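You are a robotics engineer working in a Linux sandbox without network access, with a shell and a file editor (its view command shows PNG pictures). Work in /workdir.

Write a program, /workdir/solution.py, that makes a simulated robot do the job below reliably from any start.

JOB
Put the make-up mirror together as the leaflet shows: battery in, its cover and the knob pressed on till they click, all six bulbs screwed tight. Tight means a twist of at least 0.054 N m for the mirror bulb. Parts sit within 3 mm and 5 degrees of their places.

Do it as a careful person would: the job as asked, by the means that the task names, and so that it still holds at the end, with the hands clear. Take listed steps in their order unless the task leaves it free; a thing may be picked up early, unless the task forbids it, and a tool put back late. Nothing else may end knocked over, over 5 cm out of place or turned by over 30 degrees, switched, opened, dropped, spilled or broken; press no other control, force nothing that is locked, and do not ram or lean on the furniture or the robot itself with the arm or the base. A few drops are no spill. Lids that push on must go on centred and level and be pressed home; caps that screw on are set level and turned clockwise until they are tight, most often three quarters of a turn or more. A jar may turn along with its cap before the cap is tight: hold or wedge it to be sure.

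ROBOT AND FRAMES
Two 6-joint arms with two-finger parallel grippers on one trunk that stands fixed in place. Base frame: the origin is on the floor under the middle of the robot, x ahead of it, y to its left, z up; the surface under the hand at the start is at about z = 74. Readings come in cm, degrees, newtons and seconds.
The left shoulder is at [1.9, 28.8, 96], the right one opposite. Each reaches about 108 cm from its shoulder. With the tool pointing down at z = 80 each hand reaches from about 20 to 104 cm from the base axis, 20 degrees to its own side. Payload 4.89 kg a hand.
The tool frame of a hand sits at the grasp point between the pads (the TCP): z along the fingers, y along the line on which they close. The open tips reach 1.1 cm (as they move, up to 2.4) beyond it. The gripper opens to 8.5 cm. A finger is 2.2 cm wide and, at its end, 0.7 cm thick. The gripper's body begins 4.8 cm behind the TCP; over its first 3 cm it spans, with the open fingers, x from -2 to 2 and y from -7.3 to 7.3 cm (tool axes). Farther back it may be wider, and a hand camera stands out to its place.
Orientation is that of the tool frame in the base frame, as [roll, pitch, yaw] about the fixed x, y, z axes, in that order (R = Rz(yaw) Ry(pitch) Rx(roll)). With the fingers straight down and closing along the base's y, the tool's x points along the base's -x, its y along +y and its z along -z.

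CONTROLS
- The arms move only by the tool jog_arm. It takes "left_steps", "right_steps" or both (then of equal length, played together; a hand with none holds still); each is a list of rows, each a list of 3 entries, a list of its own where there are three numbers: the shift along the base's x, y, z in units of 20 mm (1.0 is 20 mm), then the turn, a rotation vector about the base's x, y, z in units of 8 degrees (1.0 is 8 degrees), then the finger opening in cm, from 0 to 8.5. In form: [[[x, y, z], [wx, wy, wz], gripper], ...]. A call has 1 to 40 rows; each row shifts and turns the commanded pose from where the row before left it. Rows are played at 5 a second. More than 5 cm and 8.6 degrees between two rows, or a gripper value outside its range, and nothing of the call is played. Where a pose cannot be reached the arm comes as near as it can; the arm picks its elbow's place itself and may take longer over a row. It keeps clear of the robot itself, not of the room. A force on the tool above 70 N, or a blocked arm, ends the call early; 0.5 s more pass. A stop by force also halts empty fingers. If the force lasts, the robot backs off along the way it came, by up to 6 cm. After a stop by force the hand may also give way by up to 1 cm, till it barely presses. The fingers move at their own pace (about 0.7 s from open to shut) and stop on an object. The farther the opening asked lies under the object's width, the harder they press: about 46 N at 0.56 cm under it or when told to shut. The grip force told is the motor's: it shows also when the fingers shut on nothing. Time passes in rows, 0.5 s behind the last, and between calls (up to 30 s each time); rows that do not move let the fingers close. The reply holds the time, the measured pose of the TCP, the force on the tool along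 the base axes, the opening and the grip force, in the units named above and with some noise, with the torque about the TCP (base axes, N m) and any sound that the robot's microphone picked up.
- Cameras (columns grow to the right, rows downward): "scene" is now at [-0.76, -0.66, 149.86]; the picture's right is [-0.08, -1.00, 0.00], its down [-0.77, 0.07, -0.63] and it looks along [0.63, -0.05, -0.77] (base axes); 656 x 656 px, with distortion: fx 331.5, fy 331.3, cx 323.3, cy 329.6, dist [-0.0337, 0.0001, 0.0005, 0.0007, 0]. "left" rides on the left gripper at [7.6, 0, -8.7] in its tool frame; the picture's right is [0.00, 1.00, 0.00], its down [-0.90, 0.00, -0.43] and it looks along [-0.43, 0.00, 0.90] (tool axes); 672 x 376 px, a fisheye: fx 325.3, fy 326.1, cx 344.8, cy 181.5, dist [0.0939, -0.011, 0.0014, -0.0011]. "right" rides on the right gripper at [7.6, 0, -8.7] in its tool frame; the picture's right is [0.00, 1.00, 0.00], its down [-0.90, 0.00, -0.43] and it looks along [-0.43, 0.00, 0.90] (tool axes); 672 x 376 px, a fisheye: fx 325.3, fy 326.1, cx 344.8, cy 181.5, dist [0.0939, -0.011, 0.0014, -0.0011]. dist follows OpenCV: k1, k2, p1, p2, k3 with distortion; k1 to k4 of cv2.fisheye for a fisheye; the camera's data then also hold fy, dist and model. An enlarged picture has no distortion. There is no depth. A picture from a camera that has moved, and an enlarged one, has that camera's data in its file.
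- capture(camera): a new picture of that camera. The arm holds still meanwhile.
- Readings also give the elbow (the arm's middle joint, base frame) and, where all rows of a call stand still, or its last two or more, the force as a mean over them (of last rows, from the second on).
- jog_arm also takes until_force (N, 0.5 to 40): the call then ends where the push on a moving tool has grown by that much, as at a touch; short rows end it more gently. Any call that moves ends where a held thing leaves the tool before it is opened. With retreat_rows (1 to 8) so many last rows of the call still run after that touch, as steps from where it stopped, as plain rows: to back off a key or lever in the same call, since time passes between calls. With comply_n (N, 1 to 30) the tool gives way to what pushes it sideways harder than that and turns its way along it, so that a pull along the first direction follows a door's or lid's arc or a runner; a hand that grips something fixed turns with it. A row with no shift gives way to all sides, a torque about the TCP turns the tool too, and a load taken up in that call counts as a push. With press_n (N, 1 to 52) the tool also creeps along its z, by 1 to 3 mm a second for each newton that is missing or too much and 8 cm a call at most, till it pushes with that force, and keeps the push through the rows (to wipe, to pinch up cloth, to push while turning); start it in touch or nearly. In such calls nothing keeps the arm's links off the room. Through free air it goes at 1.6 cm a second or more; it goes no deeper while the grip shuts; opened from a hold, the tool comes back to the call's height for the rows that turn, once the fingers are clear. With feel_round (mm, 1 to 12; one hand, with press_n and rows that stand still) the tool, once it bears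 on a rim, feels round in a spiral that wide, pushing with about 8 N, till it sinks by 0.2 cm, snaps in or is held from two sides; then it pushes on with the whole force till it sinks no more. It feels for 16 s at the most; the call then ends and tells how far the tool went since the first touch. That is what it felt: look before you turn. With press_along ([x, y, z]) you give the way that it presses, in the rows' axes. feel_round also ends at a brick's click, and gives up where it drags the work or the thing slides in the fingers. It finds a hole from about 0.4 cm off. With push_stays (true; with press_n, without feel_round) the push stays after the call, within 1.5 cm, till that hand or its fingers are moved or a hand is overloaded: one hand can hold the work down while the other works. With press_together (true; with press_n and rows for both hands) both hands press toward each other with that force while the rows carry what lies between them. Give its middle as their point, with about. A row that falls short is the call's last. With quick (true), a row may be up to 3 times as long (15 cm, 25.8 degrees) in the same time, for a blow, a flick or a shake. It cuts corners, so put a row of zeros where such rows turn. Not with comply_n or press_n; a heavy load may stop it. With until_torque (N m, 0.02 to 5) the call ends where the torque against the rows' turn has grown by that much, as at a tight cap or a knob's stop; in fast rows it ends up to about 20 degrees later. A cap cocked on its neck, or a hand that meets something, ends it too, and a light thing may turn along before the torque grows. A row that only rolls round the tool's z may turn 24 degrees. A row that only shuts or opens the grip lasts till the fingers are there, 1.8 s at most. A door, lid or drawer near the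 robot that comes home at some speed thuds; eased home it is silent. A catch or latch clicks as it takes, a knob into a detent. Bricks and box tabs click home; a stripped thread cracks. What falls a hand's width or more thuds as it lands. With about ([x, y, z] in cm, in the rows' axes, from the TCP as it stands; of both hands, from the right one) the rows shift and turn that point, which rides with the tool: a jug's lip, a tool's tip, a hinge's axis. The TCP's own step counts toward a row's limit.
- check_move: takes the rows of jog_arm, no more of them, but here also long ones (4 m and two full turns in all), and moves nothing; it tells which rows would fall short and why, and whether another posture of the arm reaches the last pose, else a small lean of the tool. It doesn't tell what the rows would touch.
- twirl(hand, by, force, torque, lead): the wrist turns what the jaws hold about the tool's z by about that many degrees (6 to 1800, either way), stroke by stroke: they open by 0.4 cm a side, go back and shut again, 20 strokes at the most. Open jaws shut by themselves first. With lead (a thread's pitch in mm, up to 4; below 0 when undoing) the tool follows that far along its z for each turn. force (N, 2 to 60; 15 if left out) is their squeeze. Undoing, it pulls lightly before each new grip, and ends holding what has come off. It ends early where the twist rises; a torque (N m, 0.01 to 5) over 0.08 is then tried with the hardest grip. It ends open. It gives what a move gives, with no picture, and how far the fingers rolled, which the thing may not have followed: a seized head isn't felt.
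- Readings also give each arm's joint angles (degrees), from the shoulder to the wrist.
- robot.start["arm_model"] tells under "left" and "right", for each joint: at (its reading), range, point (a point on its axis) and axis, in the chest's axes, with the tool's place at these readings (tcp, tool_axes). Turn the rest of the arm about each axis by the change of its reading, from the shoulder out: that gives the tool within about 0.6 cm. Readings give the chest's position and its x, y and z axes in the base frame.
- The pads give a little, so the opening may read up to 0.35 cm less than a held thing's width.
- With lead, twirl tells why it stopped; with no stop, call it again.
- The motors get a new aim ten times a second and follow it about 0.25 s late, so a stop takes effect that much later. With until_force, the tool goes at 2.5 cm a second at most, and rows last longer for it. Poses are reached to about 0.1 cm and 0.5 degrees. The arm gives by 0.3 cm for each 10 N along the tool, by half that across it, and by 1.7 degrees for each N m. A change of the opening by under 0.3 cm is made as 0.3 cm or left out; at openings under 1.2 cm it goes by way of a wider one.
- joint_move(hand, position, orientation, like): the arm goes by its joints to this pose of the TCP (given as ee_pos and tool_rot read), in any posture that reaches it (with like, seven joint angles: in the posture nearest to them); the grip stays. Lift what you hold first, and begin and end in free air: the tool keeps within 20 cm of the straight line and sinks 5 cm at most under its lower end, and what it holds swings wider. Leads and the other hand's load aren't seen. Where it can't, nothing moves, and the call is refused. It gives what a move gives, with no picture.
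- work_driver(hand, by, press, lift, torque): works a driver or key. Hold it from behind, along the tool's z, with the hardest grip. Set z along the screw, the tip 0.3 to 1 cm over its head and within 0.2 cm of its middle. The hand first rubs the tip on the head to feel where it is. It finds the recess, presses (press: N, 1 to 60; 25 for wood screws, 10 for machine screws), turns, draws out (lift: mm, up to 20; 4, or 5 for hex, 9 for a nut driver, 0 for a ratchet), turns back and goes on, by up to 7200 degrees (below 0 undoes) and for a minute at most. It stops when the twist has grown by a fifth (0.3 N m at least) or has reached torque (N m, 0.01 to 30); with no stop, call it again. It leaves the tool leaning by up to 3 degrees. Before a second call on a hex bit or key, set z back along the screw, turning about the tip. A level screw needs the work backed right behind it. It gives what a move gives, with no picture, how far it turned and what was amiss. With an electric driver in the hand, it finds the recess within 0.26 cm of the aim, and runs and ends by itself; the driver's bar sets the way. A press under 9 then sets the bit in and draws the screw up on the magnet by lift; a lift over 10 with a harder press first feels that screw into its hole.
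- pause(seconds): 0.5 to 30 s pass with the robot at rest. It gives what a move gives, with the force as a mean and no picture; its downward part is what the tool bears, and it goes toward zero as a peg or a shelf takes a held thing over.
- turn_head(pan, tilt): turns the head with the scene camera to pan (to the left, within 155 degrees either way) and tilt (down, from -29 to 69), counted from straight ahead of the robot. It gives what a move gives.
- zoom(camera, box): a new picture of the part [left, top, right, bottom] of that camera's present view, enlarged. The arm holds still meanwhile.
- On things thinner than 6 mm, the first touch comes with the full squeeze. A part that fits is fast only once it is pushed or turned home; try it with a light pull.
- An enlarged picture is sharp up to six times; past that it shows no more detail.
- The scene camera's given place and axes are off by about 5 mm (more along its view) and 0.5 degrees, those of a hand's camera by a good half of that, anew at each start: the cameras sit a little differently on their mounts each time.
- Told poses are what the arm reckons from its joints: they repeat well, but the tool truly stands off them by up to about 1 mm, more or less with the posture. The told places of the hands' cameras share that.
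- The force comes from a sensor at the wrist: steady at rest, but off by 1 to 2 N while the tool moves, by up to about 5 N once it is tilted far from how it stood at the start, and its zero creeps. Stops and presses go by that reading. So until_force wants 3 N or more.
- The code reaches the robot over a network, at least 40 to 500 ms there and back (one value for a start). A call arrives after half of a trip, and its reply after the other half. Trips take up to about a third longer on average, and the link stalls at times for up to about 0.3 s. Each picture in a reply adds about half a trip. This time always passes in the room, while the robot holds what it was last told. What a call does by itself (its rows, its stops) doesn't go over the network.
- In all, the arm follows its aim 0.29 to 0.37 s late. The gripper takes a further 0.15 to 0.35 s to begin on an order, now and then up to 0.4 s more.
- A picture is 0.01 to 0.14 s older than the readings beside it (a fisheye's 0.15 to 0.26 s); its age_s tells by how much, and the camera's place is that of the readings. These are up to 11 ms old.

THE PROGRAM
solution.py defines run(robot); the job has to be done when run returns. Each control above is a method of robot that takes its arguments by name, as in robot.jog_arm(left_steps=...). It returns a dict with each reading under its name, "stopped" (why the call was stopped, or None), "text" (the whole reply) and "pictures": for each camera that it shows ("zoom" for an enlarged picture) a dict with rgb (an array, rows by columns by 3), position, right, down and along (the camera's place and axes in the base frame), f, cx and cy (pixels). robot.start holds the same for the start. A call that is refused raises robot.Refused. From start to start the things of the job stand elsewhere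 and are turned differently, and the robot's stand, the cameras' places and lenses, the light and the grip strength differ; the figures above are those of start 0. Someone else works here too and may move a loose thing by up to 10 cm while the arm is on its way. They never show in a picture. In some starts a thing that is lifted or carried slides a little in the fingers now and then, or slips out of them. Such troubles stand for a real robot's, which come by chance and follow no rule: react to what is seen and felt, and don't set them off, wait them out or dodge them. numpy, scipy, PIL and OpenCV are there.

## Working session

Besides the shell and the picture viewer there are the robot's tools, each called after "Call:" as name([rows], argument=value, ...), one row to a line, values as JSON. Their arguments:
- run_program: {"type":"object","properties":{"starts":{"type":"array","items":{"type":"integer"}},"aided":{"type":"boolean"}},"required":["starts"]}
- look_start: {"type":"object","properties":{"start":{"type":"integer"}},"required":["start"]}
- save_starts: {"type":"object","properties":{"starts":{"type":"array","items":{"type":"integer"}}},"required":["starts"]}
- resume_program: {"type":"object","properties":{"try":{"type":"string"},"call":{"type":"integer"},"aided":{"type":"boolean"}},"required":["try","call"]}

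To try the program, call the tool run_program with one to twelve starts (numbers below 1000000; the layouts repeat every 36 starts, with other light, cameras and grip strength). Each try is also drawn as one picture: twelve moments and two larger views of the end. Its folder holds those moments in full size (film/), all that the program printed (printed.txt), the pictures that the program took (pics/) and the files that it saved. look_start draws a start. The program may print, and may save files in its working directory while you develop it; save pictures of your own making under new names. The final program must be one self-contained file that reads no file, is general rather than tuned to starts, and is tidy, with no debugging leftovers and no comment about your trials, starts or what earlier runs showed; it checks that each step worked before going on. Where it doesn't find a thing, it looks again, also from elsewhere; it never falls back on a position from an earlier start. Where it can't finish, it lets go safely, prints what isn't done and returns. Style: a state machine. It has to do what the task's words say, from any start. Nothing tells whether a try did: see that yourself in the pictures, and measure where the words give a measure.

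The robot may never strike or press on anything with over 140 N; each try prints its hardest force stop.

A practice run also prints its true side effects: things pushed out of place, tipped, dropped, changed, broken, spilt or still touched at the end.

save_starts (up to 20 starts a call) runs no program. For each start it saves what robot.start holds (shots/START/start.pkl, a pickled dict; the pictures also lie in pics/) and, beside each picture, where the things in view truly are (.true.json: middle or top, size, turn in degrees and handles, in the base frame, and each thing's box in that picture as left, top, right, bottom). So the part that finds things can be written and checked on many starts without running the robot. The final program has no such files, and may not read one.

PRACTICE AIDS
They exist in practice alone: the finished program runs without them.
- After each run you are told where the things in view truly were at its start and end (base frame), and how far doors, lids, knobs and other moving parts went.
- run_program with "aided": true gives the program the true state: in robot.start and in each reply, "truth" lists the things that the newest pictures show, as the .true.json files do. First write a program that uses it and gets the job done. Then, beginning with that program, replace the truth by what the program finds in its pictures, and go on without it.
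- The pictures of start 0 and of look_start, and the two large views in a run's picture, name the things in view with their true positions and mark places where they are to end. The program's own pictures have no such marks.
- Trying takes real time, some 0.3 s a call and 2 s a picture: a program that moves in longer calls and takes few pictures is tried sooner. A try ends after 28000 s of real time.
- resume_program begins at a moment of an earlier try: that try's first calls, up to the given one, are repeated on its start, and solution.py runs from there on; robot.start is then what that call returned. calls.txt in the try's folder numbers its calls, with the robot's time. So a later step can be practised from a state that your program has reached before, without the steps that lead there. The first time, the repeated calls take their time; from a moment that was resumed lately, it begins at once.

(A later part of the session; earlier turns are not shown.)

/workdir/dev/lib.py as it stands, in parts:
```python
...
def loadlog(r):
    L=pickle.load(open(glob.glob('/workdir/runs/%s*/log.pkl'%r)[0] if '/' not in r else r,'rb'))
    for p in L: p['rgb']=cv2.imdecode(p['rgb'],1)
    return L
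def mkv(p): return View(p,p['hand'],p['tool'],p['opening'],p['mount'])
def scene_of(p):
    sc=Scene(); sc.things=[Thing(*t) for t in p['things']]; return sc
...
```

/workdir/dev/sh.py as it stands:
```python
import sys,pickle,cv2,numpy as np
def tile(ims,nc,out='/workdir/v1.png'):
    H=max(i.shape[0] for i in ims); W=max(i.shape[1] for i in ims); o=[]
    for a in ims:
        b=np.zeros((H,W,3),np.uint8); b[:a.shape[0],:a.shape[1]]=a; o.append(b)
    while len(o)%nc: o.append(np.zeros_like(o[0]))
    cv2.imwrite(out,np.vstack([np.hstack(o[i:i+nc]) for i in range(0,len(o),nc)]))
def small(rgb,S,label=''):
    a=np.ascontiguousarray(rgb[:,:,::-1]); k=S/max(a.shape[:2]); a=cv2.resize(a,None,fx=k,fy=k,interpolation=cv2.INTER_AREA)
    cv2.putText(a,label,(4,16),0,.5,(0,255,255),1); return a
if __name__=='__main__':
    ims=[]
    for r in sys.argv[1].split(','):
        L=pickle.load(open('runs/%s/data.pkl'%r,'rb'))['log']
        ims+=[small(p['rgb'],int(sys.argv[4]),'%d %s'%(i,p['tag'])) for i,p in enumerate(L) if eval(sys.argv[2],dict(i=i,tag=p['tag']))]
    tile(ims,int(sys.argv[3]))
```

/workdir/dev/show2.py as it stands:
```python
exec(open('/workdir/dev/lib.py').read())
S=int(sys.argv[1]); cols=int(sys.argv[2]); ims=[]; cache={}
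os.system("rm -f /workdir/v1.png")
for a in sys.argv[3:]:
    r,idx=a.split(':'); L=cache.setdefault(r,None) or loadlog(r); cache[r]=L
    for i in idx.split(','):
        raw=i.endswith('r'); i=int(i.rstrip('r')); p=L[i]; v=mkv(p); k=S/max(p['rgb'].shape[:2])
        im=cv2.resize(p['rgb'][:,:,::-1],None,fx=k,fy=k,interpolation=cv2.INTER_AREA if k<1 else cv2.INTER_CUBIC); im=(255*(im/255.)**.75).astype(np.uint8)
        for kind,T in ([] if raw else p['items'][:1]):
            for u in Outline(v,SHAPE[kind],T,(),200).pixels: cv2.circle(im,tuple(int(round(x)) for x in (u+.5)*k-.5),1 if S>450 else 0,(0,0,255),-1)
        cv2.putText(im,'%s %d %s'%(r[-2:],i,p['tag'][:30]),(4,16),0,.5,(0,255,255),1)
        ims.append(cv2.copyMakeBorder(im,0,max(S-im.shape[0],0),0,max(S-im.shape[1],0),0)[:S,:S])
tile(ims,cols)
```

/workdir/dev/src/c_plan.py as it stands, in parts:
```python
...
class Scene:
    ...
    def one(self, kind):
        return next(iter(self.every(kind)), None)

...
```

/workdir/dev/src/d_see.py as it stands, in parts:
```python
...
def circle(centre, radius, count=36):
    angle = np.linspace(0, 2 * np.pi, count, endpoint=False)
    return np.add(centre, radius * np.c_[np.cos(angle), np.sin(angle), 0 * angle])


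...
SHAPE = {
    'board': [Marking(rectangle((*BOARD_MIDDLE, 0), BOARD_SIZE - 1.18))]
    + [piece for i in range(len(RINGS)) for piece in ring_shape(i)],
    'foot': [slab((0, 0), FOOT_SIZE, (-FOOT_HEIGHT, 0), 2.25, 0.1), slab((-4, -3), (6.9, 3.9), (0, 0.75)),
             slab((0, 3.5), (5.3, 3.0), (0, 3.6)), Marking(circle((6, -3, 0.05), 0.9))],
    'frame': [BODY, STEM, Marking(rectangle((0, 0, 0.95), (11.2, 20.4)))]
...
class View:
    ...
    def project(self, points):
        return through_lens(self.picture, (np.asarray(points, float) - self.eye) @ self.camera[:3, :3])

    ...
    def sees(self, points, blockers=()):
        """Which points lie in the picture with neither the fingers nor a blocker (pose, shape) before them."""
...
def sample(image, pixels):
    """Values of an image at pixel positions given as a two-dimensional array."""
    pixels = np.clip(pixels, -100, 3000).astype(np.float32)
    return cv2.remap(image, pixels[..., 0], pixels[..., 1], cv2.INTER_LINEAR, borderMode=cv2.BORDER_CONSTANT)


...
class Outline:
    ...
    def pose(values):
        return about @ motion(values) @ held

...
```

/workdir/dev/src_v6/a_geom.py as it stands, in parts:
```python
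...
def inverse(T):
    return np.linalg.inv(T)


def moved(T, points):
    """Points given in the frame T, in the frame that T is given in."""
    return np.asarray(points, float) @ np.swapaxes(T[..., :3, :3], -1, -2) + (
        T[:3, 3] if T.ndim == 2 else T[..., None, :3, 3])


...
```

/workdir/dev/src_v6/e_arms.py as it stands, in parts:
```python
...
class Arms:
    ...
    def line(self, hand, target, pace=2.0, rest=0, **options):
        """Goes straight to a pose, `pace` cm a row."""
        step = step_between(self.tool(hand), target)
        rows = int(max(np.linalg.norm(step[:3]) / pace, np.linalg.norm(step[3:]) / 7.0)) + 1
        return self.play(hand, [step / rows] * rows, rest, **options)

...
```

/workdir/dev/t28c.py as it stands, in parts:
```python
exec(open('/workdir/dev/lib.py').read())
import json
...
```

Call:
run_program(starts=[22,28,31,21,23,24,29,27,38,46], aided=true)

```text
start 22: the program ran to its end; ended at 1033 s after 372 calls; force stops 0; side effects: none; picture: runs/033_start22/film.png
truly, at the start (base frame, cm): mirror battery middle [38.3, 39.1, 75.8], turned 88.0 degrees; mirror frame middle [45.0, 82.5, 78.7], turned -90.0 degrees; battery cover middle [60.7, 31.6, 76.0], turned 92.0 degrees; dimmer knob middle [31.5, 52.4, 75.6], turned -47.0 degrees; mirror bulb middle [39.0, 63.9, 76.5], turned 96.0 degrees; mirror bulb middle [54.9, 11.3, 75.7], turned -114.0 degrees; mirror bulb middle [48.0, 31.3, 76.5], turned 21.0 degrees; mirror bulb middle [64.5, 50.6, 75.7], turned 0.0 degrees; mirror bulb middle [45.4, 20.6, 75.7], turned -3.0 degrees; mirror bulb middle [53.5, 31.8, 76.5], turned 119.0 degrees
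truly, at the end (base frame, cm): mirror frame middle [49.7, 80.3, 79.2], turned -91.0 degrees; battery cover middle [48.3, 62.8, 77.7], turned 66.0 degrees; dimmer knob middle [44.3, 53.6, 77.5], turned -81.0 degrees; mirror bulb middle [47.5, 42.6, 77.8], turned 87.0 degrees; mirror bulb middle [56.0, 42.5, 77.8], turned 68.0 degrees; mirror bulb middle [47.5, 35.0, 77.8], turned 153.0 degrees; mirror bulb middle [56.1, 35.0, 77.8], turned 85.0 degrees; mirror bulb middle [47.4, 27.5, 77.8], turned 133.0 degrees; mirror bulb middle [56.0, 27.4, 77.8], turned -93.0 degrees
DROP bulb from z 84.4
stand_bulbs: the right hand was stopped on its way: forced slip
recover: the bulb is no longer held
stand_bulbs: the bulb lies differently from what was planned for
stand_bulbs: the bulb is not where it was
DROP foot from z 85.0
place_foot: the left hand was stopped on its way: forced slip
recover: the foot is no longer held
DROP frame from z 90.6
raise_frame: the left hand was stopped on its way: forced slip
recover: the frame is no longer held
raise_frame: the frame cannot be reached
raise_frame: the frame cannot be reached
raise_frame: the frame cannot be reached
raise_frame: the frame cannot be reached
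raise_frame: the frame cannot be reached
raise_frame: the frame cannot be reached
raise_frame: the frame cannot be reached
raise_frame: the frame cannot be reached
Not done: frame, bulb 2

start 28: the program ran to its end; ended at 1230 s after 372 calls; force stops 0; side effects: none; picture: runs/033_start28/film.png
truly, at the start (base frame, cm): mirror battery middle [27.4, 2.2, 75.8], turned -168.0 degrees; mirror frame middle [40.0, 42.5, 78.7], turned -90.0 degrees; battery cover middle [27.2, -6.8, 76.0], turned 3.0 degrees; dimmer knob middle [27.0, 9.0, 75.6], turned 163.0 degrees; mirror bulb middle [36.4, -1.8, 76.5], turned 54.0 degrees; mirror bulb middle [36.2, -19.5, 75.7], turned -31.0 degrees; mirror bulb middle [28.0, -18.0, 75.7], turned -145.0 degrees; mirror bulb middle [48.1, 3.1, 76.7], turned -173.0 degrees; mirror bulb middle [53.9, -28.1, 75.7], turned -50.0 degrees; mirror bulb middle [46.7, -7.9, 76.5], turned 173.0 degrees; mirror leaflet middle [70.8, 25.3, 87.3], turned -96.0 degrees; mirror foot middle [44.5, 18.0, 77.4], turned -90.0 degrees; mirror parts board middle [40.5, 19.0, 76.0], turned -90.0 degrees
truly, at the end (base frame, cm): mirror frame middle [43.1, 42.5, 79.1], turned -90.0 degrees; battery cover middle [45.2, 20.0, 77.7], turned 90.0 degrees; dimmer knob middle [45.2, 10.0, 77.5], turned 175.0 degrees; mirror bulb middle [51.0, -4.9, 77.8], turned 103.0 degrees; mirror bulb middle [42.5, 2.5, 77.8], turned -158.0 degrees; mirror bulb middle [51.0, -12.6, 77.8], turned -77.0 degrees; mirror bulb middle [51.0, 2.5, 77.8], turned 170.0 degrees; mirror bulb middle [42.5, -12.4, 77.8], turned 130.0 degrees; mirror bulb middle [42.6, -5.0, 77.8], turned -21.0 degrees
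DROP bulb from z 84.3
stand_bulbs: the right hand was stopped on its way: forced slip
recover: the bulb is no longer held
DROP foot from z 78.5
place_foot: the left hand was stopped on its way: forced slip
DROP frame from z 88.1
raise_frame: the left hand was stopped on its way: forced slip
recover: the frame is no longer held
raise_frame: the frame cannot be reached
raise_frame: the frame cannot be reached
raise_frame: the frame cannot be reached
raise_frame: the frame cannot be reached
raise_frame: the frame cannot be reached
raise_frame: the frame cannot be reached
raise_frame: the frame cannot be reached
raise_frame: the frame cannot be reached
raise_frame: the frame cannot be reached
raise_frame: the frame cannot be reached
raise_frame: the frame cannot be reached
Not done: frame, bulb 1

start 31: the program ran to its end; ended at 1037 s after 461 calls; force stops 0; side effects: vanity bulb2 on the floor; picture: runs/033_start31/film.png
truly, at the start (base frame, cm): mirror battery middle [83.8, 18.4, 75.8], turned 59.0 degrees; mirror frame middle [107.8, 30.0, 78.7], turned -135.0 degrees; battery cover middle [67.1, -3.9, 76.0], turned -171.0 degrees; dimmer knob middle [75.2, 18.7, 75.6], turned -134.0 degrees; mirror bulb middle [75.3, 2.3, 76.5], turned 129.0 degrees; mirror bulb middle [62.1, 1.6, 76.5], turned -92.0 degrees; mirror bulb middle [71.8, -15.6, 76.5], turned 64.0 degrees; mirror bulb middle [82.3, -8.8, 76.5], turned -62.0 degrees; mirror bulb middle [77.7, -19.3, 76.6], turned -127.0 degrees; mirror bulb middle [90.0, -25.1, 75.7], turned 107.0 degrees
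truly, at the end (base frame, cm): mirror frame middle [95.7, 7.5, 91.4], turned -135.0 degrees; battery cover middle [94.4, 14.5, 77.7], turned -135.0 degrees; dimmer knob middle [87.3, 7.4, 77.5], turned -129.0 degrees; mirror bulb middle [98.8, 15.1, 94.9], turned -135.0 degrees; mirror bulb middle [43.4, -85.2, 1.5], turned -112.0 degrees; mirror bulb middle [76.7, -16.6, 77.8], turned -80.0 degrees; mirror bulb middle [81.4, 0.0, 77.8], turned 68.0 degrees; mirror bulb middle [82.1, -11.3, 77.8], turned 176.0 degrees; mirror bulb middle [87.3, -6.1, 77.8], turned -124.0 degrees
DROP bulb from z 85.4
stand_bulbs: the right hand was stopped on its way: forced slip
recover: the bulb is no longer held
DROP frame from z 85.3
raise_frame: the left hand was stopped on its way: forced slip
recover: the frame is no longer held
DROP frame from z 85.7
raise_frame: the left hand was stopped on its way: forced slip
recover: the frame is no longer held
raise_frame: the frame is doubted on purpose
DROP bulb2 from z 94.5
screw_bulbs: the left hand was stopped on its way: forced slip
recover: the bulb is no longer held
The mirror is put together.

start 21: the program ran to its end; ended at 1310 s after 496 calls; force stops 0; side effects: none; picture: runs/033_start21/film.png
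truly, at the start (base frame, cm): mirror battery middle [70.9, 9.4, 75.8], turned 155.0 degrees; mirror frame middle [100.8, 23.0, 78.7], turned -135.0 degrees; battery cover middle [57.6, -7.4, 76.0], turned -135.0 degrees; dimmer knob middle [54.0, -0.7, 75.3], turned 37.0 degrees; mirror bulb middle [74.2, -7.1, 77.8], turned -135.0 degrees; mirror bulb middle [76.1, -37.7, 75.5], turned 92.0 degrees; mirror bulb middle [60.8, -14.0, 76.5], turned -135.0 degrees; mirror bulb middle [79.9, -25.5, 75.7], turned -75.0 degrees; mirror bulb middle [54.1, -14.5, 76.5], turned 7.0 degrees; mirror bulb middle [56.5, -20.5, 75.7], turned 164.0 degrees; mirror parts board middle [84.5, 6.0, 76.0], turned -135.0 degrees; mirror foot middle [86.6, 2.5, 77.4], turned -135.0 degrees
truly, at the end (base frame, cm): mirror frame middle [88.6, 0.6, 91.4], turned -134.0 degrees; battery cover middle [87.3, 7.6, 77.7], turned -135.0 degrees; dimmer knob middle [80.3, 0.5, 77.5], turned -23.0 degrees; mirror bulb middle [74.3, -7.1, 77.8], turned -135.0 degrees; mirror bulb middle [75.0, -18.3, 77.8], turned 93.0 degrees; mirror bulb middle [69.7, -23.7, 77.8], turned -97.0 degrees; mirror bulb middle [80.3, -13.1, 77.8], turned -86.0 degrees; mirror bulb middle [81.1, -2.7, 102.7], turned 46.0 degrees; mirror bulb middle [86.3, -60.2, 75.7], turned 100.0 degrees
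DROP bulb from z 85.0
stand_bulbs: the right hand was stopped on its way: forced slip
recover: the bulb is no longer held
stand_bulbs: the bulb is not where it was
DROP foot from z 78.4
place_foot: the right hand was stopped on its way: forced slip
DROP frame from z 87.9
raise_frame: the left hand was stopped on its way: forced slip
recover: the frame is no longer held
DROP frame from z 88.6
raise_frame: the left hand was stopped on its way: forced slip
recover: the frame is no longer held
raise_frame: the frame is doubted on purpose
survey: the frame was not found
survey: the frame was not found
survey: the frame was not found
DROP bulb2 from z 86.2
screw_bulbs: the left hand was stopped on its way: forced slip
recover: the bulb is no longer held
The mirror is put together.

start 23: the program ran to its end; ended at 1048 s after 376 calls; force stops 0; side effects: none; picture: runs/033_start23/film.png
truly, at the start (base frame, cm): mirror battery middle [35.5, 47.4, 75.8], turned 95.0 degrees; mirror frame middle [45.0, 82.5, 78.7], turned -90.0 degrees; battery cover middle [39.9, 27.9, 76.0], turned -10.0 degrees; mirror bulb middle [50.0, 44.5, 76.5], turned -92.0 degrees; mirror bulb middle [53.5, 25.1, 76.5], turned -104.0 degrees; mirror bulb middle [33.1, 20.8, 75.7], turned -21.0 degrees; mirror bulb middle [64.6, 33.2, 75.7], turned 41.0 degrees; mirror bulb middle [63.5, 25.2, 75.7], turned 80.0 degrees; mirror bulb middle [53.0, 31.6, 76.5], turned 144.0 degrees; mirror parts board middle [45.5, 59.0, 76.0], turned -90.0 degrees
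truly, at the end (base frame, cm): mirror frame middle [48.1, 81.0, 79.1], turned -90.0 degrees; battery cover middle [48.2, 62.7, 77.7], turned 67.0 degrees; dimmer knob middle [44.3, 53.5, 77.5], turned -121.0 degrees; mirror bulb middle [47.5, 27.5, 77.8], turned -164.0 degrees; mirror bulb middle [56.0, 27.5, 77.8], turned -133.0 degrees; mirror bulb middle [47.5, 42.5, 77.8], turned -121.0 degrees; mirror bulb middle [56.0, 42.4, 77.8], turned -131.0 degrees; mirror bulb middle [56.0, 35.1, 77.8], turned 57.0 degrees; mirror bulb middle [47.5, 35.0, 77.8], turned -66.0 degrees
DROP bulb from z 85.5
stand_bulbs: the left hand was stopped on its way: forced slip
recover: the bulb is no longer held
stand_bulbs: the bulb lies differently from what was planned for
stand_bulbs: the bulb is not where it was
DROP foot from z 85.2
place_foot: the left hand was stopped on its way: forced slip
recover: the foot is no longer held
DROP frame from z 88.9
raise_frame: the left hand was stopped on its way: forced slip
recover: the frame is no longer held
raise_frame: the frame cannot be reached
raise_frame: the frame cannot be reached
raise_frame: the frame cannot be reached
raise_frame: the frame cannot be reached
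raise_frame: the frame cannot be reached
raise_frame: the frame cannot be reached
raise_frame: the frame cannot be reached
raise_frame: the frame cannot be reached
Not done: frame, bulb 1

start 24: the program ran to its end; ended at 1805 s after 744 calls; force stops 0; side effects: vanity bulb3 on the floor; picture: runs/033_start24/film.png
truly, at the start (base frame, cm): mirror battery middle [28.6, -2.1, 75.8], turned 79.0 degrees; mirror frame middle [40.0, 42.5, 78.7], turned -90.0 degrees; battery cover middle [28.6, -15.9, 76.0], turned 69.0 degrees; dimmer knob middle [33.2, 19.5, 75.6], turned -50.0 degrees; mirror bulb middle [25.7, 17.2, 76.5], turned 141.0 degrees; mirror bulb middle [52.5, -10.6, 76.5], turned -155.0 degrees; mirror bulb middle [37.6, -15.1, 76.5], turned -98.0 degrees; mirror bulb middle [57.2, 22.0, 76.0], turned 28.0 degrees; mirror bulb middle [48.1, -11.0, 76.5], turned -9.0 degrees; mirror bulb middle [54.7, -18.1, 75.7], turned -149.0 degrees; mirror leaflet middle [70.5, 19.0, 87.3], turned -90.0 degrees; mirror foot middle [44.5, 18.0, 77.4], turned -90.0 degrees; mirror parts board middle [40.5, 19.0, 76.0], turned -90.0 degrees
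truly, at the end (base frame, cm): mirror frame middle [42.5, 42.5, 79.1], turned -91.0 degrees; battery cover middle [45.4, 20.0, 77.7], turned 90.0 degrees; dimmer knob middle [45.4, 10.0, 77.5], turned -61.0 degrees; mirror bulb middle [42.4, 2.5, 77.8], turned -118.0 degrees; mirror bulb middle [42.5, -5.0, 77.8], turned -179.0 degrees; mirror bulb middle [-12.5, -104.8, 1.7], turned -138.0 degrees; mirror bulb middle [51.0, 2.5, 77.8], turned 60.0 degrees; mirror bulb middle [42.5, -12.6, 77.8], turned 150.0 degrees; mirror bulb middle [50.9, -5.0, 77.8], turned -48.0 degrees
DROP bulb from z 85.3
stand_bulbs: the right hand was stopped on its way: forced slip
recover: the bulb is no longer held
DROP foot from z 78.5
place_foot: the left hand was stopped on its way: forced slip
DROP frame from z 88.2
raise_frame: the left hand was stopped on its way: forced slip
recover: the frame is no longer held
raise_frame: the frame cannot be reached
raise_frame: the frame cannot be reached
raise_frame: the frame cannot be reached
raise_frame: the frame cannot be reached
raise_frame: the frame cannot be reached
raise_frame: the frame cannot be reached
raise_frame: the frame cannot be reached
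raise_frame: the frame cannot be reached
raise_frame: the frame cannot be reached
raise_frame: the frame cannot be reached
raise_frame: the frame cannot be reached
Not done: frame, bulb 6

start 29: the program ran to its end; ended at 1123 s after 342 calls; force stops 0; side effects: none; picture: runs/033_start29/film.png
truly, at the start (base frame, cm): mirror battery middle [33.8, -9.8, 75.7], turned 3.0 degrees; mirror frame middle [50.0, 42.5, 78.7], turned -90.0 degrees; battery cover middle [41.2, -19.6, 75.7], turned 19.0 degrees; dimmer knob middle [39.9, 37.2, 75.6], turned -41.0 degrees; mirror bulb middle [48.5, 3.7, 76.5], turned 85.0 degrees; mirror bulb middle [47.7, -12.3, 76.5], turned -19.0 degrees; mirror bulb middle [74.6, -18.5, 75.5], turned 167.0 degrees; mirror bulb middle [65.4, 8.2, 76.5], turned -102.0 degrees; mirror bulb middle [65.5, -6.2, 76.5], turned -110.0 degrees; mirror bulb middle [54.5, -1.6, 76.5], turned 75.0 degrees; mirror foot middle [54.5, 18.0, 77.4], turned -90.0 degrees; mirror parts board middle [50.5, 19.0, 76.0], turned -90.0 degrees; mirror leaflet middle [80.5, 19.0, 87.3], turned -90.0 degrees
truly, at the end (base frame, cm): mirror frame middle [52.6, 38.9, 79.2], turned -100.0 degrees; battery cover middle [51.8, 21.6, 77.7], turned 90.0 degrees; dimmer knob middle [51.7, 11.6, 77.5], turned -100.0 degrees; mirror bulb middle [52.5, 2.5, 77.8], turned -2.0 degrees; mirror bulb middle [52.5, -12.5, 77.8], turned 175.0 degrees; mirror bulb middle [61.0, -4.9, 77.8], turned -1.0 degrees; mirror bulb middle [60.9, 2.5, 77.8], turned 131.0 degrees; mirror bulb middle [61.0, -12.5, 77.8], turned -86.0 degrees; mirror bulb middle [52.5, -4.9, 77.8], turned 110.0 degrees
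DROP bulb from z 85.2
stand_bulbs: the right hand was stopped on its way: forced slip
recover: the bulb is no longer held
DROP foot from z 78.4
place_foot: the left hand was stopped on its way: forced slip
DROP frame from z 88.8
raise_frame: the left hand was stopped on its way: forced slip
recover: the frame is no longer held
raise_frame: the frame cannot be reached
raise_frame: the frame cannot be reached
raise_frame: the frame cannot be reached
raise_frame: the frame cannot be reached
raise_frame: the frame cannot be reached
raise_frame: the frame cannot be reached
raise_frame: the frame cannot be reached
raise_frame: the frame cannot be reached
raise_frame: the frame cannot be reached
raise_frame: the frame cannot be reached
raise_frame: the frame cannot be reached
Not done: frame, bulb 2

start 27: the program ran to its end; ended at 1381 s after 588 calls; force stops 0; side effects: vanity bulb6 on the floor; picture: runs/033_start27/film.png
truly, at the start (base frame, cm): mirror battery middle [65.7, -4.0, 75.8], turned 111.0 degrees; mirror frame middle [97.2, 19.4, 78.7], turned -135.0 degrees; battery cover middle [44.8, -14.7, 75.8], turned 35.0 degrees; dimmer knob middle [81.8, 21.8, 75.6], turned -148.0 degrees; mirror bulb middle [75.8, 10.2, 76.5], turned 5.0 degrees; mirror bulb middle [80.1, -32.6, 75.5], turned -173.0 degrees; mirror bulb middle [54.9, -17.9, 76.5], turned 168.0 degrees; mirror bulb middle [76.1, -20.6, 76.5], turned -35.0 degrees; mirror bulb middle [58.2, -26.9, 75.7], turned 152.0 degrees; mirror bulb middle [65.2, -32.7, 76.5], turned -15.0 degrees
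truly, at the end (base frame, cm): mirror frame middle [85.1, -3.0, 91.4], turned -134.0 degrees; battery cover middle [83.8, 4.0, 77.7], turned 45.0 degrees; dimmer knob middle [76.8, -3.1, 77.5], turned -162.0 degrees; mirror bulb middle [65.4, -15.8, 77.8], turned 13.0 degrees; mirror bulb middle [71.4, -21.8, 77.8], turned 167.0 degrees; mirror bulb middle [77.6, -6.3, 87.1], turned 46.0 degrees; mirror bulb middle [63.1, -10.9, 76.3], turned -7.0 degrees; mirror bulb middle [66.1, -27.3, 77.8], turned -125.0 degrees
DROP bulb from z 84.6
stand_bulbs: the left hand was stopped on its way: forced slip
recover: the bulb is no longer held
DROP foot from z 78.6
place_foot: the right hand was stopped on its way: forced slip
DROP frame from z 86.6
raise_frame: the left hand was stopped on its way: forced slip
recover: the frame is no longer held
DROP frame from z 86.3
raise_frame: the left hand was stopped on its way: forced slip
recover: the frame is no longer held
raise_frame: the frame is doubted on purpose
DROP bulb2 from z 87.8
screw_bulbs: the left hand was stopped on its way: forced slip
recover: the bulb is no longer held
The mirror is put together.

start 38: the program ran to its end; ended at 781 s after 329 calls; force stops 0; side effects: none; picture: runs/033_start38/film.png
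truly, at the start (base frame, cm): mirror battery middle [31.9, 1.5, 75.8], turned -114.0 degrees; mirror frame middle [45.0, 37.5, 78.7], turned -90.0 degrees; battery cover middle [40.5, -13.5, 76.0], turned -105.0 degrees; dimmer knob middle [32.7, 10.8, 75.6], turned -179.0 degrees; mirror bulb middle [33.1, -10.0, 76.5], turned -108.0 degrees; mirror bulb middle [36.9, -21.5, 76.5], turned 30.0 degrees; mirror bulb middle [52.9, -12.0, 76.5], turned -7.0 degrees; mirror bulb middle [60.7, 4.2, 76.5], turned -62.0 degrees; mirror bulb middle [58.8, -12.0, 76.5], turned 113.0 degrees; mirror bulb middle [60.0, -20.5, 76.5], turned -106.0 degrees; mirror leaflet middle [75.8, 13.5, 87.3], turned -91.0 degrees; mirror foot middle [49.5, 13.0, 77.4], turned -90.0 degrees; mirror parts board middle [45.5, 14.0, 76.0], turned -90.0 degrees
truly, at the end (base frame, cm): mirror frame middle [45.5, 37.5, 79.0], turned -90.0 degrees; battery cover middle [46.8, 16.6, 77.7], turned -90.0 degrees; dimmer knob middle [46.8, 6.6, 77.5], turned -171.0 degrees; mirror bulb middle [47.5, -10.0, 77.8], turned -12.0 degrees; mirror bulb middle [47.5, -2.5, 77.8], turned -144.0 degrees; mirror bulb middle [56.0, -17.4, 77.8], turned 145.0 degrees; mirror bulb middle [56.0, -10.0, 77.8], turned -136.0 degrees; mirror bulb middle [47.6, -17.5, 77.8], turned -24.0 degrees; mirror bulb middle [55.9, -2.5, 77.8], turned -131.0 degrees; mirror parts board middle [45.5, 14.0, 76.0], turned -90.0 degrees; mirror foot middle [49.8, 12.5, 77.4], turned -90.0 degrees; mirror leaflet middle [75.8, 13.5, 87.3], turned -91.0 degrees
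DROP bulb from z 85.1
stand_bulbs: the right hand was stopped on its way: forced slip
recover: the bulb is no longer held
stand_bulbs: the bulb is not where it was
DROP foot from z 78.4
place_foot: the left hand was stopped on its way: forced slip
DROP frame from z 86.3
raise_frame: the left hand was stopped on its way: forced slip
recover: the frame is no longer held
DROP frame from z 86.6
raise_frame: the left hand was stopped on its way: forced slip
recover: the frame is no longer held
survey: there is no free way for the left arm
survey: there is no free way for the left arm
survey: there is no free way for the left arm
survey: there is no free way for the left arm
survey: there is no free way for the left arm
survey: there is no free way for the left arm
survey: there is no free way for the left arm
survey: there is no free way for the left arm
finish: there is no free way for the left arm
Not done: frame, bulb 5

start 46: the program ran to its end; ended at 1311 s after 489 calls; force stops 0; side effects: none; picture: runs/033_start46/film.png
truly, at the start (base frame, cm): mirror battery middle [72.2, 22.5, 75.8], turned 111.0 degrees; mirror frame middle [97.2, 26.5, 78.7], turned -135.0 degrees; battery cover middle [47.6, -9.8, 75.9], turned -70.0 degrees; dimmer knob middle [63.6, 2.5, 75.6], turned 123.0 degrees; mirror bulb middle [67.1, 18.1, 76.5], turned 93.0 degrees; mirror bulb middle [57.4, -1.1, 76.5], turned 55.0 degrees; mirror bulb middle [70.4, -21.0, 76.5], turned 73.0 degrees; mirror bulb middle [74.9, -16.8, 76.5], turned 74.0 degrees; mirror bulb middle [71.9, -34.4, 75.7], turned 118.0 degrees; mirror bulb middle [53.0, -18.8, 75.7], turned -71.0 degrees; mirror parts board middle [81.0, 9.5, 76.0], turned -135.0 degrees; mirror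 foot middle [83.1, 6.0, 77.4], turned -135.0 degrees
truly, at the end (base frame, cm): mirror frame middle [85.1, 3.8, 91.4], turned -135.0 degrees; battery cover middle [83.8, 10.7, 77.7], turned 45.0 degrees; dimmer knob middle [76.7, 3.6, 77.5], turned 129.0 degrees; mirror bulb middle [76.7, -9.6, 77.8], turned 86.0 degrees; mirror bulb middle [88.2, 11.4, 94.9], turned -135.0 degrees; mirror bulb middle [68.1, -9.2, 76.5], turned 159.0 degrees; mirror bulb middle [71.5, -14.8, 77.8], turned -115.0 degrees; mirror bulb middle [66.1, -20.1, 77.8], turned -41.0 degrees; mirror bulb middle [70.7, -3.5, 77.8], turned 159.0 degrees
DROP bulb from z 84.9
stand_bulbs: the right hand was stopped on its way: forced slip
recover: the bulb is no longer held
stand_bulbs: the bulb is not where it was
DROP foot from z 78.5
place_foot: the left hand was stopped on its way: forced slip
recover: the foot cannot be made out between the fingers
recover: the foot cannot be made out between the fingers
DROP frame from z 87.1
raise_frame: the left hand was stopped on its way: forced slip
recover: the frame is no longer held
DROP frame from z 88.4
raise_frame: the left hand was stopped on its way: forced slip
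recover: the frame is no longer held
raise_frame: the left hand was stopped on its way: stopped in row 7 (left hand): the held thing left the tool; the commanded pose is now the measured one
recover: the frame is no longer held
raise_frame: the frame is doubted on purpose
DROP bulb2 from z 100.2
screw_bulbs: the left hand was stopped on its way: forced slip
recover: the bulb is no longer held
The mirror is put together.
```

```bash
cd /workdir; for s in 22 28 23 24 29 38; do echo == $s; grep -A7 "DROP frame" runs/033_start$s/notes.txt | grep -v TEXT | tail -7 | cut -c1-170; done; echo; grep -B1 -A22 "doubted" runs/033_start21/notes.txt | grep -v TEXT | cut -c1-170
```

```text
== 22
769 c334 DROP frame [54.06 79.09 90.60]@-91
771 c335 SETBACK raise_frame the left hand was stopped on its way: forced slip
776 c337 SETBACK recover the frame is no longer held
781 c340 standing 0.11 0.06 [0.02 -0.13 -0.00 -0.41 -1.05 -0.57] |fra err [2.42 -23.72 12.19] tilt 2/91 #73
781 c340 stem 0.68
781 c340 find again frame 0.81 |fra err [-0.11 0.06 -0.09] tilt 2/1 #74
== 28
847 c322 DROP frame [47.66 41.98 88.13]@-90
850 c323 SETBACK raise_frame the left hand was stopped on its way: forced slip
856 c325 SETBACK recover the frame is no longer held
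867 c328 standing 0.15 0.24 [-0.57 0.27 -0.00 0.11 -0.07 -2.45] |fra err [7.42 -26.18 12.30] tilt 2/90 #66
867 c328 stem 0.42
867 c328 find again frame 0.83 |fra err [-0.11 0.00 -0.05] tilt 2/2 #67
== 23
785 c338 DROP frame [52.80 80.20 88.85]@-90
788 c339 SETBACK raise_frame the left hand was stopped on its way: forced slip
793 c341 SETBACK recover the frame is no longer held
798 c344 standing 0.13 0.10 [0.63 0.00 -0.00 -0.17 0.22 -3.60] |fra err [4.56 -24.23 12.30] tilt 2/89 #73
798 c344 stem 0.67
798 c344 find again frame 0.82 |fra err [-0.13 0.04 -0.07] tilt 2/2 #74
== 24
858 c374 DROP frame [47.37 41.80 88.17]@-91
860 c375 SETBACK raise_frame the left hand was stopped on its way: forced slip
865 c377 SETBACK recover the frame is no longer held
878 c381 standing 0.20 0.24 [-0.85 0.52 -0.00 0.03 -0.47 -0.96] |fra err [7.98 -26.04 12.29] tilt 2/90 #110
878 c381 stem 0.39
878 c381 find again frame 0.83 |fra err [0.03 -0.02 -0.24] tilt 2/1 #111
== 29
663 c292 DROP frame [56.21 37.25 88.80]@-100
665 c293 SETBACK raise_frame the left hand was stopped on its way: forced slip
670 c295 SETBACK recover the frame is no longer held
675 c298 standing 0.10 0.05 [0.70 0.40 -0.00 -0.18 -0.69 -2.88] |fra err [5.79 -20.82 12.19] tilt 5/90 #66
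675 c298 stem 0.58
675 c298 find again frame 0.81 |fra err [-0.03 0.03 -0.09] tilt 5/4 #67
== 38
776 c327 SETBACK raise_frame the left hand was stopped on its way: forced slip
781 c329 SETBACK recover the frame is no longer held
781 c329 SETBACK survey there is no free way for the left arm
781 c329 SETBACK survey there is no free way for the left arm
781 c329 SETBACK survey there is no free way for the left arm
781 c329 SETBACK survey there is no free way for the left arm
781 c329 SETBACK survey there is no free way for the left arm

797 c336 placed frame 0.72 [0.09 0.02 0.06] [0.10 0.01 0.06 0.07 0.08 -0.11] |fra err [0.01 -0.15 0.06] tilt 90/89 #78
797 c336 SETBACK raise_frame the frame is doubted on purpose
807 c339 standing 0.64 -0.04 [0.02 0.11 -0.00 0.08 -0.13 0.13] |fra err [0.02 -0.03 -0.00] tilt 90/90 #79
807 c339 stem 0.01
807 c339 find again frame 0.00 |fra err [-12.85 7.86 -13.22] tilt 90/3 #80
814 c341 standing 0.65 0.42 [-0.02 0.15 -0.00 0.08 -0.23 0.01] |fra err [-0.01 0.01 -0.00] tilt 90/90 #81
814 c341 stem 0.13
814 c341 find again frame 0.00 |fra err [-1.15 1.21 -15.10] tilt 90/0 #82
822 c343 standing 0.64 0.43 [0.04 0.15 -0.00 -0.14 -0.15 0.18] |fra err [0.04 -0.00 -0.00] tilt 90/90 #83
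822 c343 stem 0.25
822 c343 find again frame 0.00 |fra err [10.99 14.36 -12.70] tilt 90/0 #84
830 c345 standing 0.62 0.41 [0.06 0.22 -0.00 0.02 -0.22 0.08] |fra err [0.07 0.08 -0.00] tilt 90/90 #85
830 c345 stem 0.03
830 c345 find again frame 0.00 |fra err [-17.17 -14.95 -12.70] tilt 90/0 #86
838 c347 standing 0.57 0.37 [0.05 0.10 -0.00 -0.12 -0.21 0.31] |fra err [0.06 -0.05 -0.00] tilt 90/90 #87
838 c347 stem 0.08
838 c347 find again frame 0.00 |fra err [11.32 16.26 -10.30] tilt 90/0 #88
846 c349 standing 0.00 0.00 [0.00 -0.00 0.00 0.00 -0.00 0.00] |fra err [-0.00 -0.14 -0.00] tilt 90/89 #89
```

```bash
cd /workdir && a=""; for s in 22 28 23 24 29; do i=$(grep "find again frame" runs/033_start$s/notes.txt | head -1 | sed 's/.*#//'); a="$a 033_start$s:$i"; done; i=$(grep "find again frame" runs/033_start38/notes.txt | head -1 | sed 's/.*#//'); python dev/show2.py 530 3 $a 033_start38:$i && python -c "
import cv2,numpy as np
a=cv2.imread('v1.png'); cv2.imwrite('v1.png',np.vstack([a[:300],a[530:830]]))"
```

```text
(no output)
```

View /workdir/v1.png

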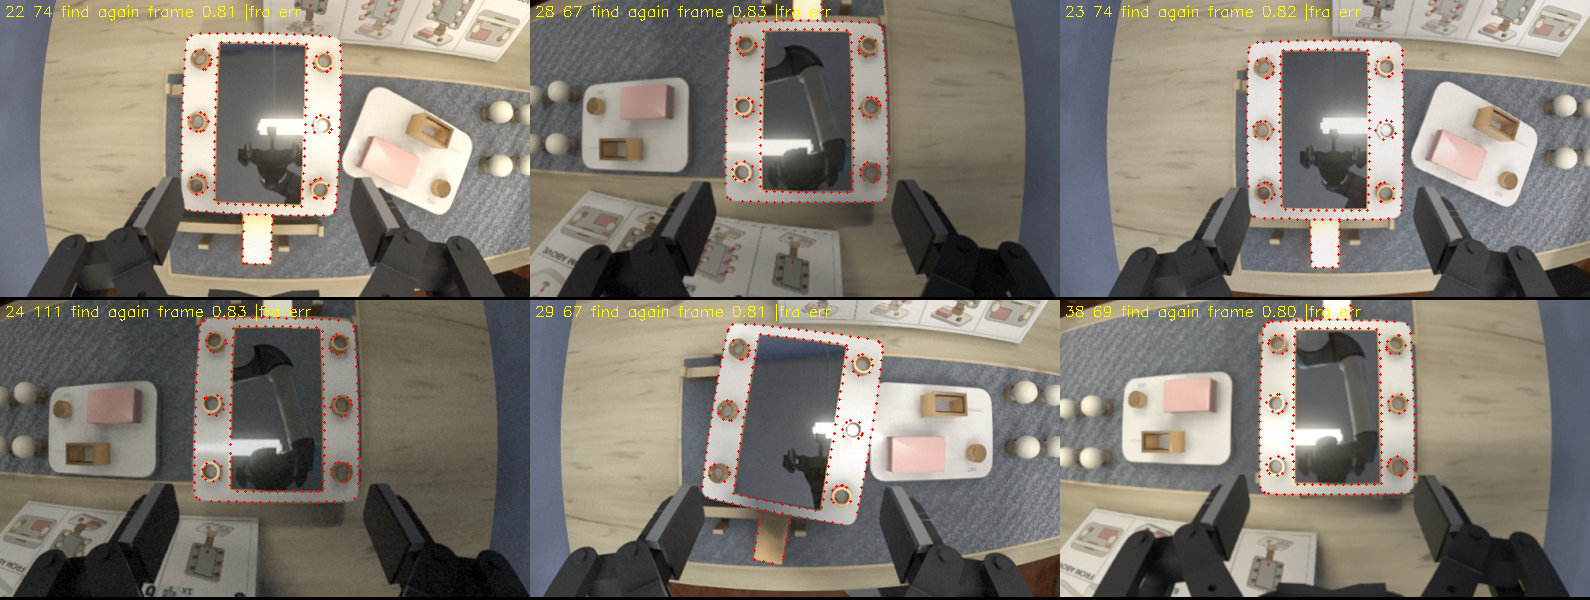

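```bash
cd /workdir && cat > dev/t33.py <<'E'
exec(open('/workdir/dev/lib.py').read())
c=[]
for r in ['033_start21','033_start46','033_start27','033_start31']:
    L=loadlog(r)
    for i,p in enumerate(L):
        s=scene_of(p); fr=s.one('frame')
        if fr is None or fr.pose[2,1]<.9 or p.get('model')!='fisheye' or not p['tag'].startswith(('survey','standing')): continue
        v=mkv(p); b=s.one('board').pose; e=moved(inverse(b),v.eye)
        pts=moved(b,[(-36,-13,2),(-13,-13,2),(-36,11,2),(-13,11,2)])
        c.append((v.sees(pts,[(fr.pose,SHAPE['frame'])]).sum(),-np.hypot(e[0]+24,e[1]),r,i,v,b,e))
c.sort(key=lambda t:t[:2],reverse=True)
ims=[]
for _,_,r,i,v,b,e in c[:1]+c[5:6]:
    print(r,i,e)
    for h in (2.4,3.2):
        k=24; xs=np.arange(-39,-10,1/k); ys=np.arange(14,-16,-1/k); G=np.stack([*np.meshgrid(xs,ys),np.full((len(ys),len(xs)),h)],-1)
        im=sample(v.rgb,v.project(moved(b,G.reshape(-1,3))).reshape(len(ys),-1,2))[:,:,::-1]; im=np.ascontiguousarray((255*(im.clip(0,255)/255)**.7).astype(np.uint8))
        for x in range(-38,-10,2): cv2.line(im,((x+39)*k,0),((x+39)*k,14),(0,0,255),1); cv2.putText(im,str(x),((x+39)*k-12,26),0,.35,(0,255,255),1)
        for y in range(-14,14,2): cv2.line(im,(0,(14-y)*k),(14,(14-y)*k),(0,0,255),1); cv2.putText(im,str(y),(16,(14-y)*k+4),0,.35,(0,255,255),1)
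        for x in range(-38,-10,2):
            for y in range(-14,14,2): cv2.circle(im,((x+39)*k,(14-y)*k),1,(0,0,255),-1)
        ims.append(im)
tile(ims,2)
E
python dev/t33.py
```

```text
033_start46 105 [-19.58  -7.4   35.24]
033_start21 95 [-6.7  -6.53 35.65]
```

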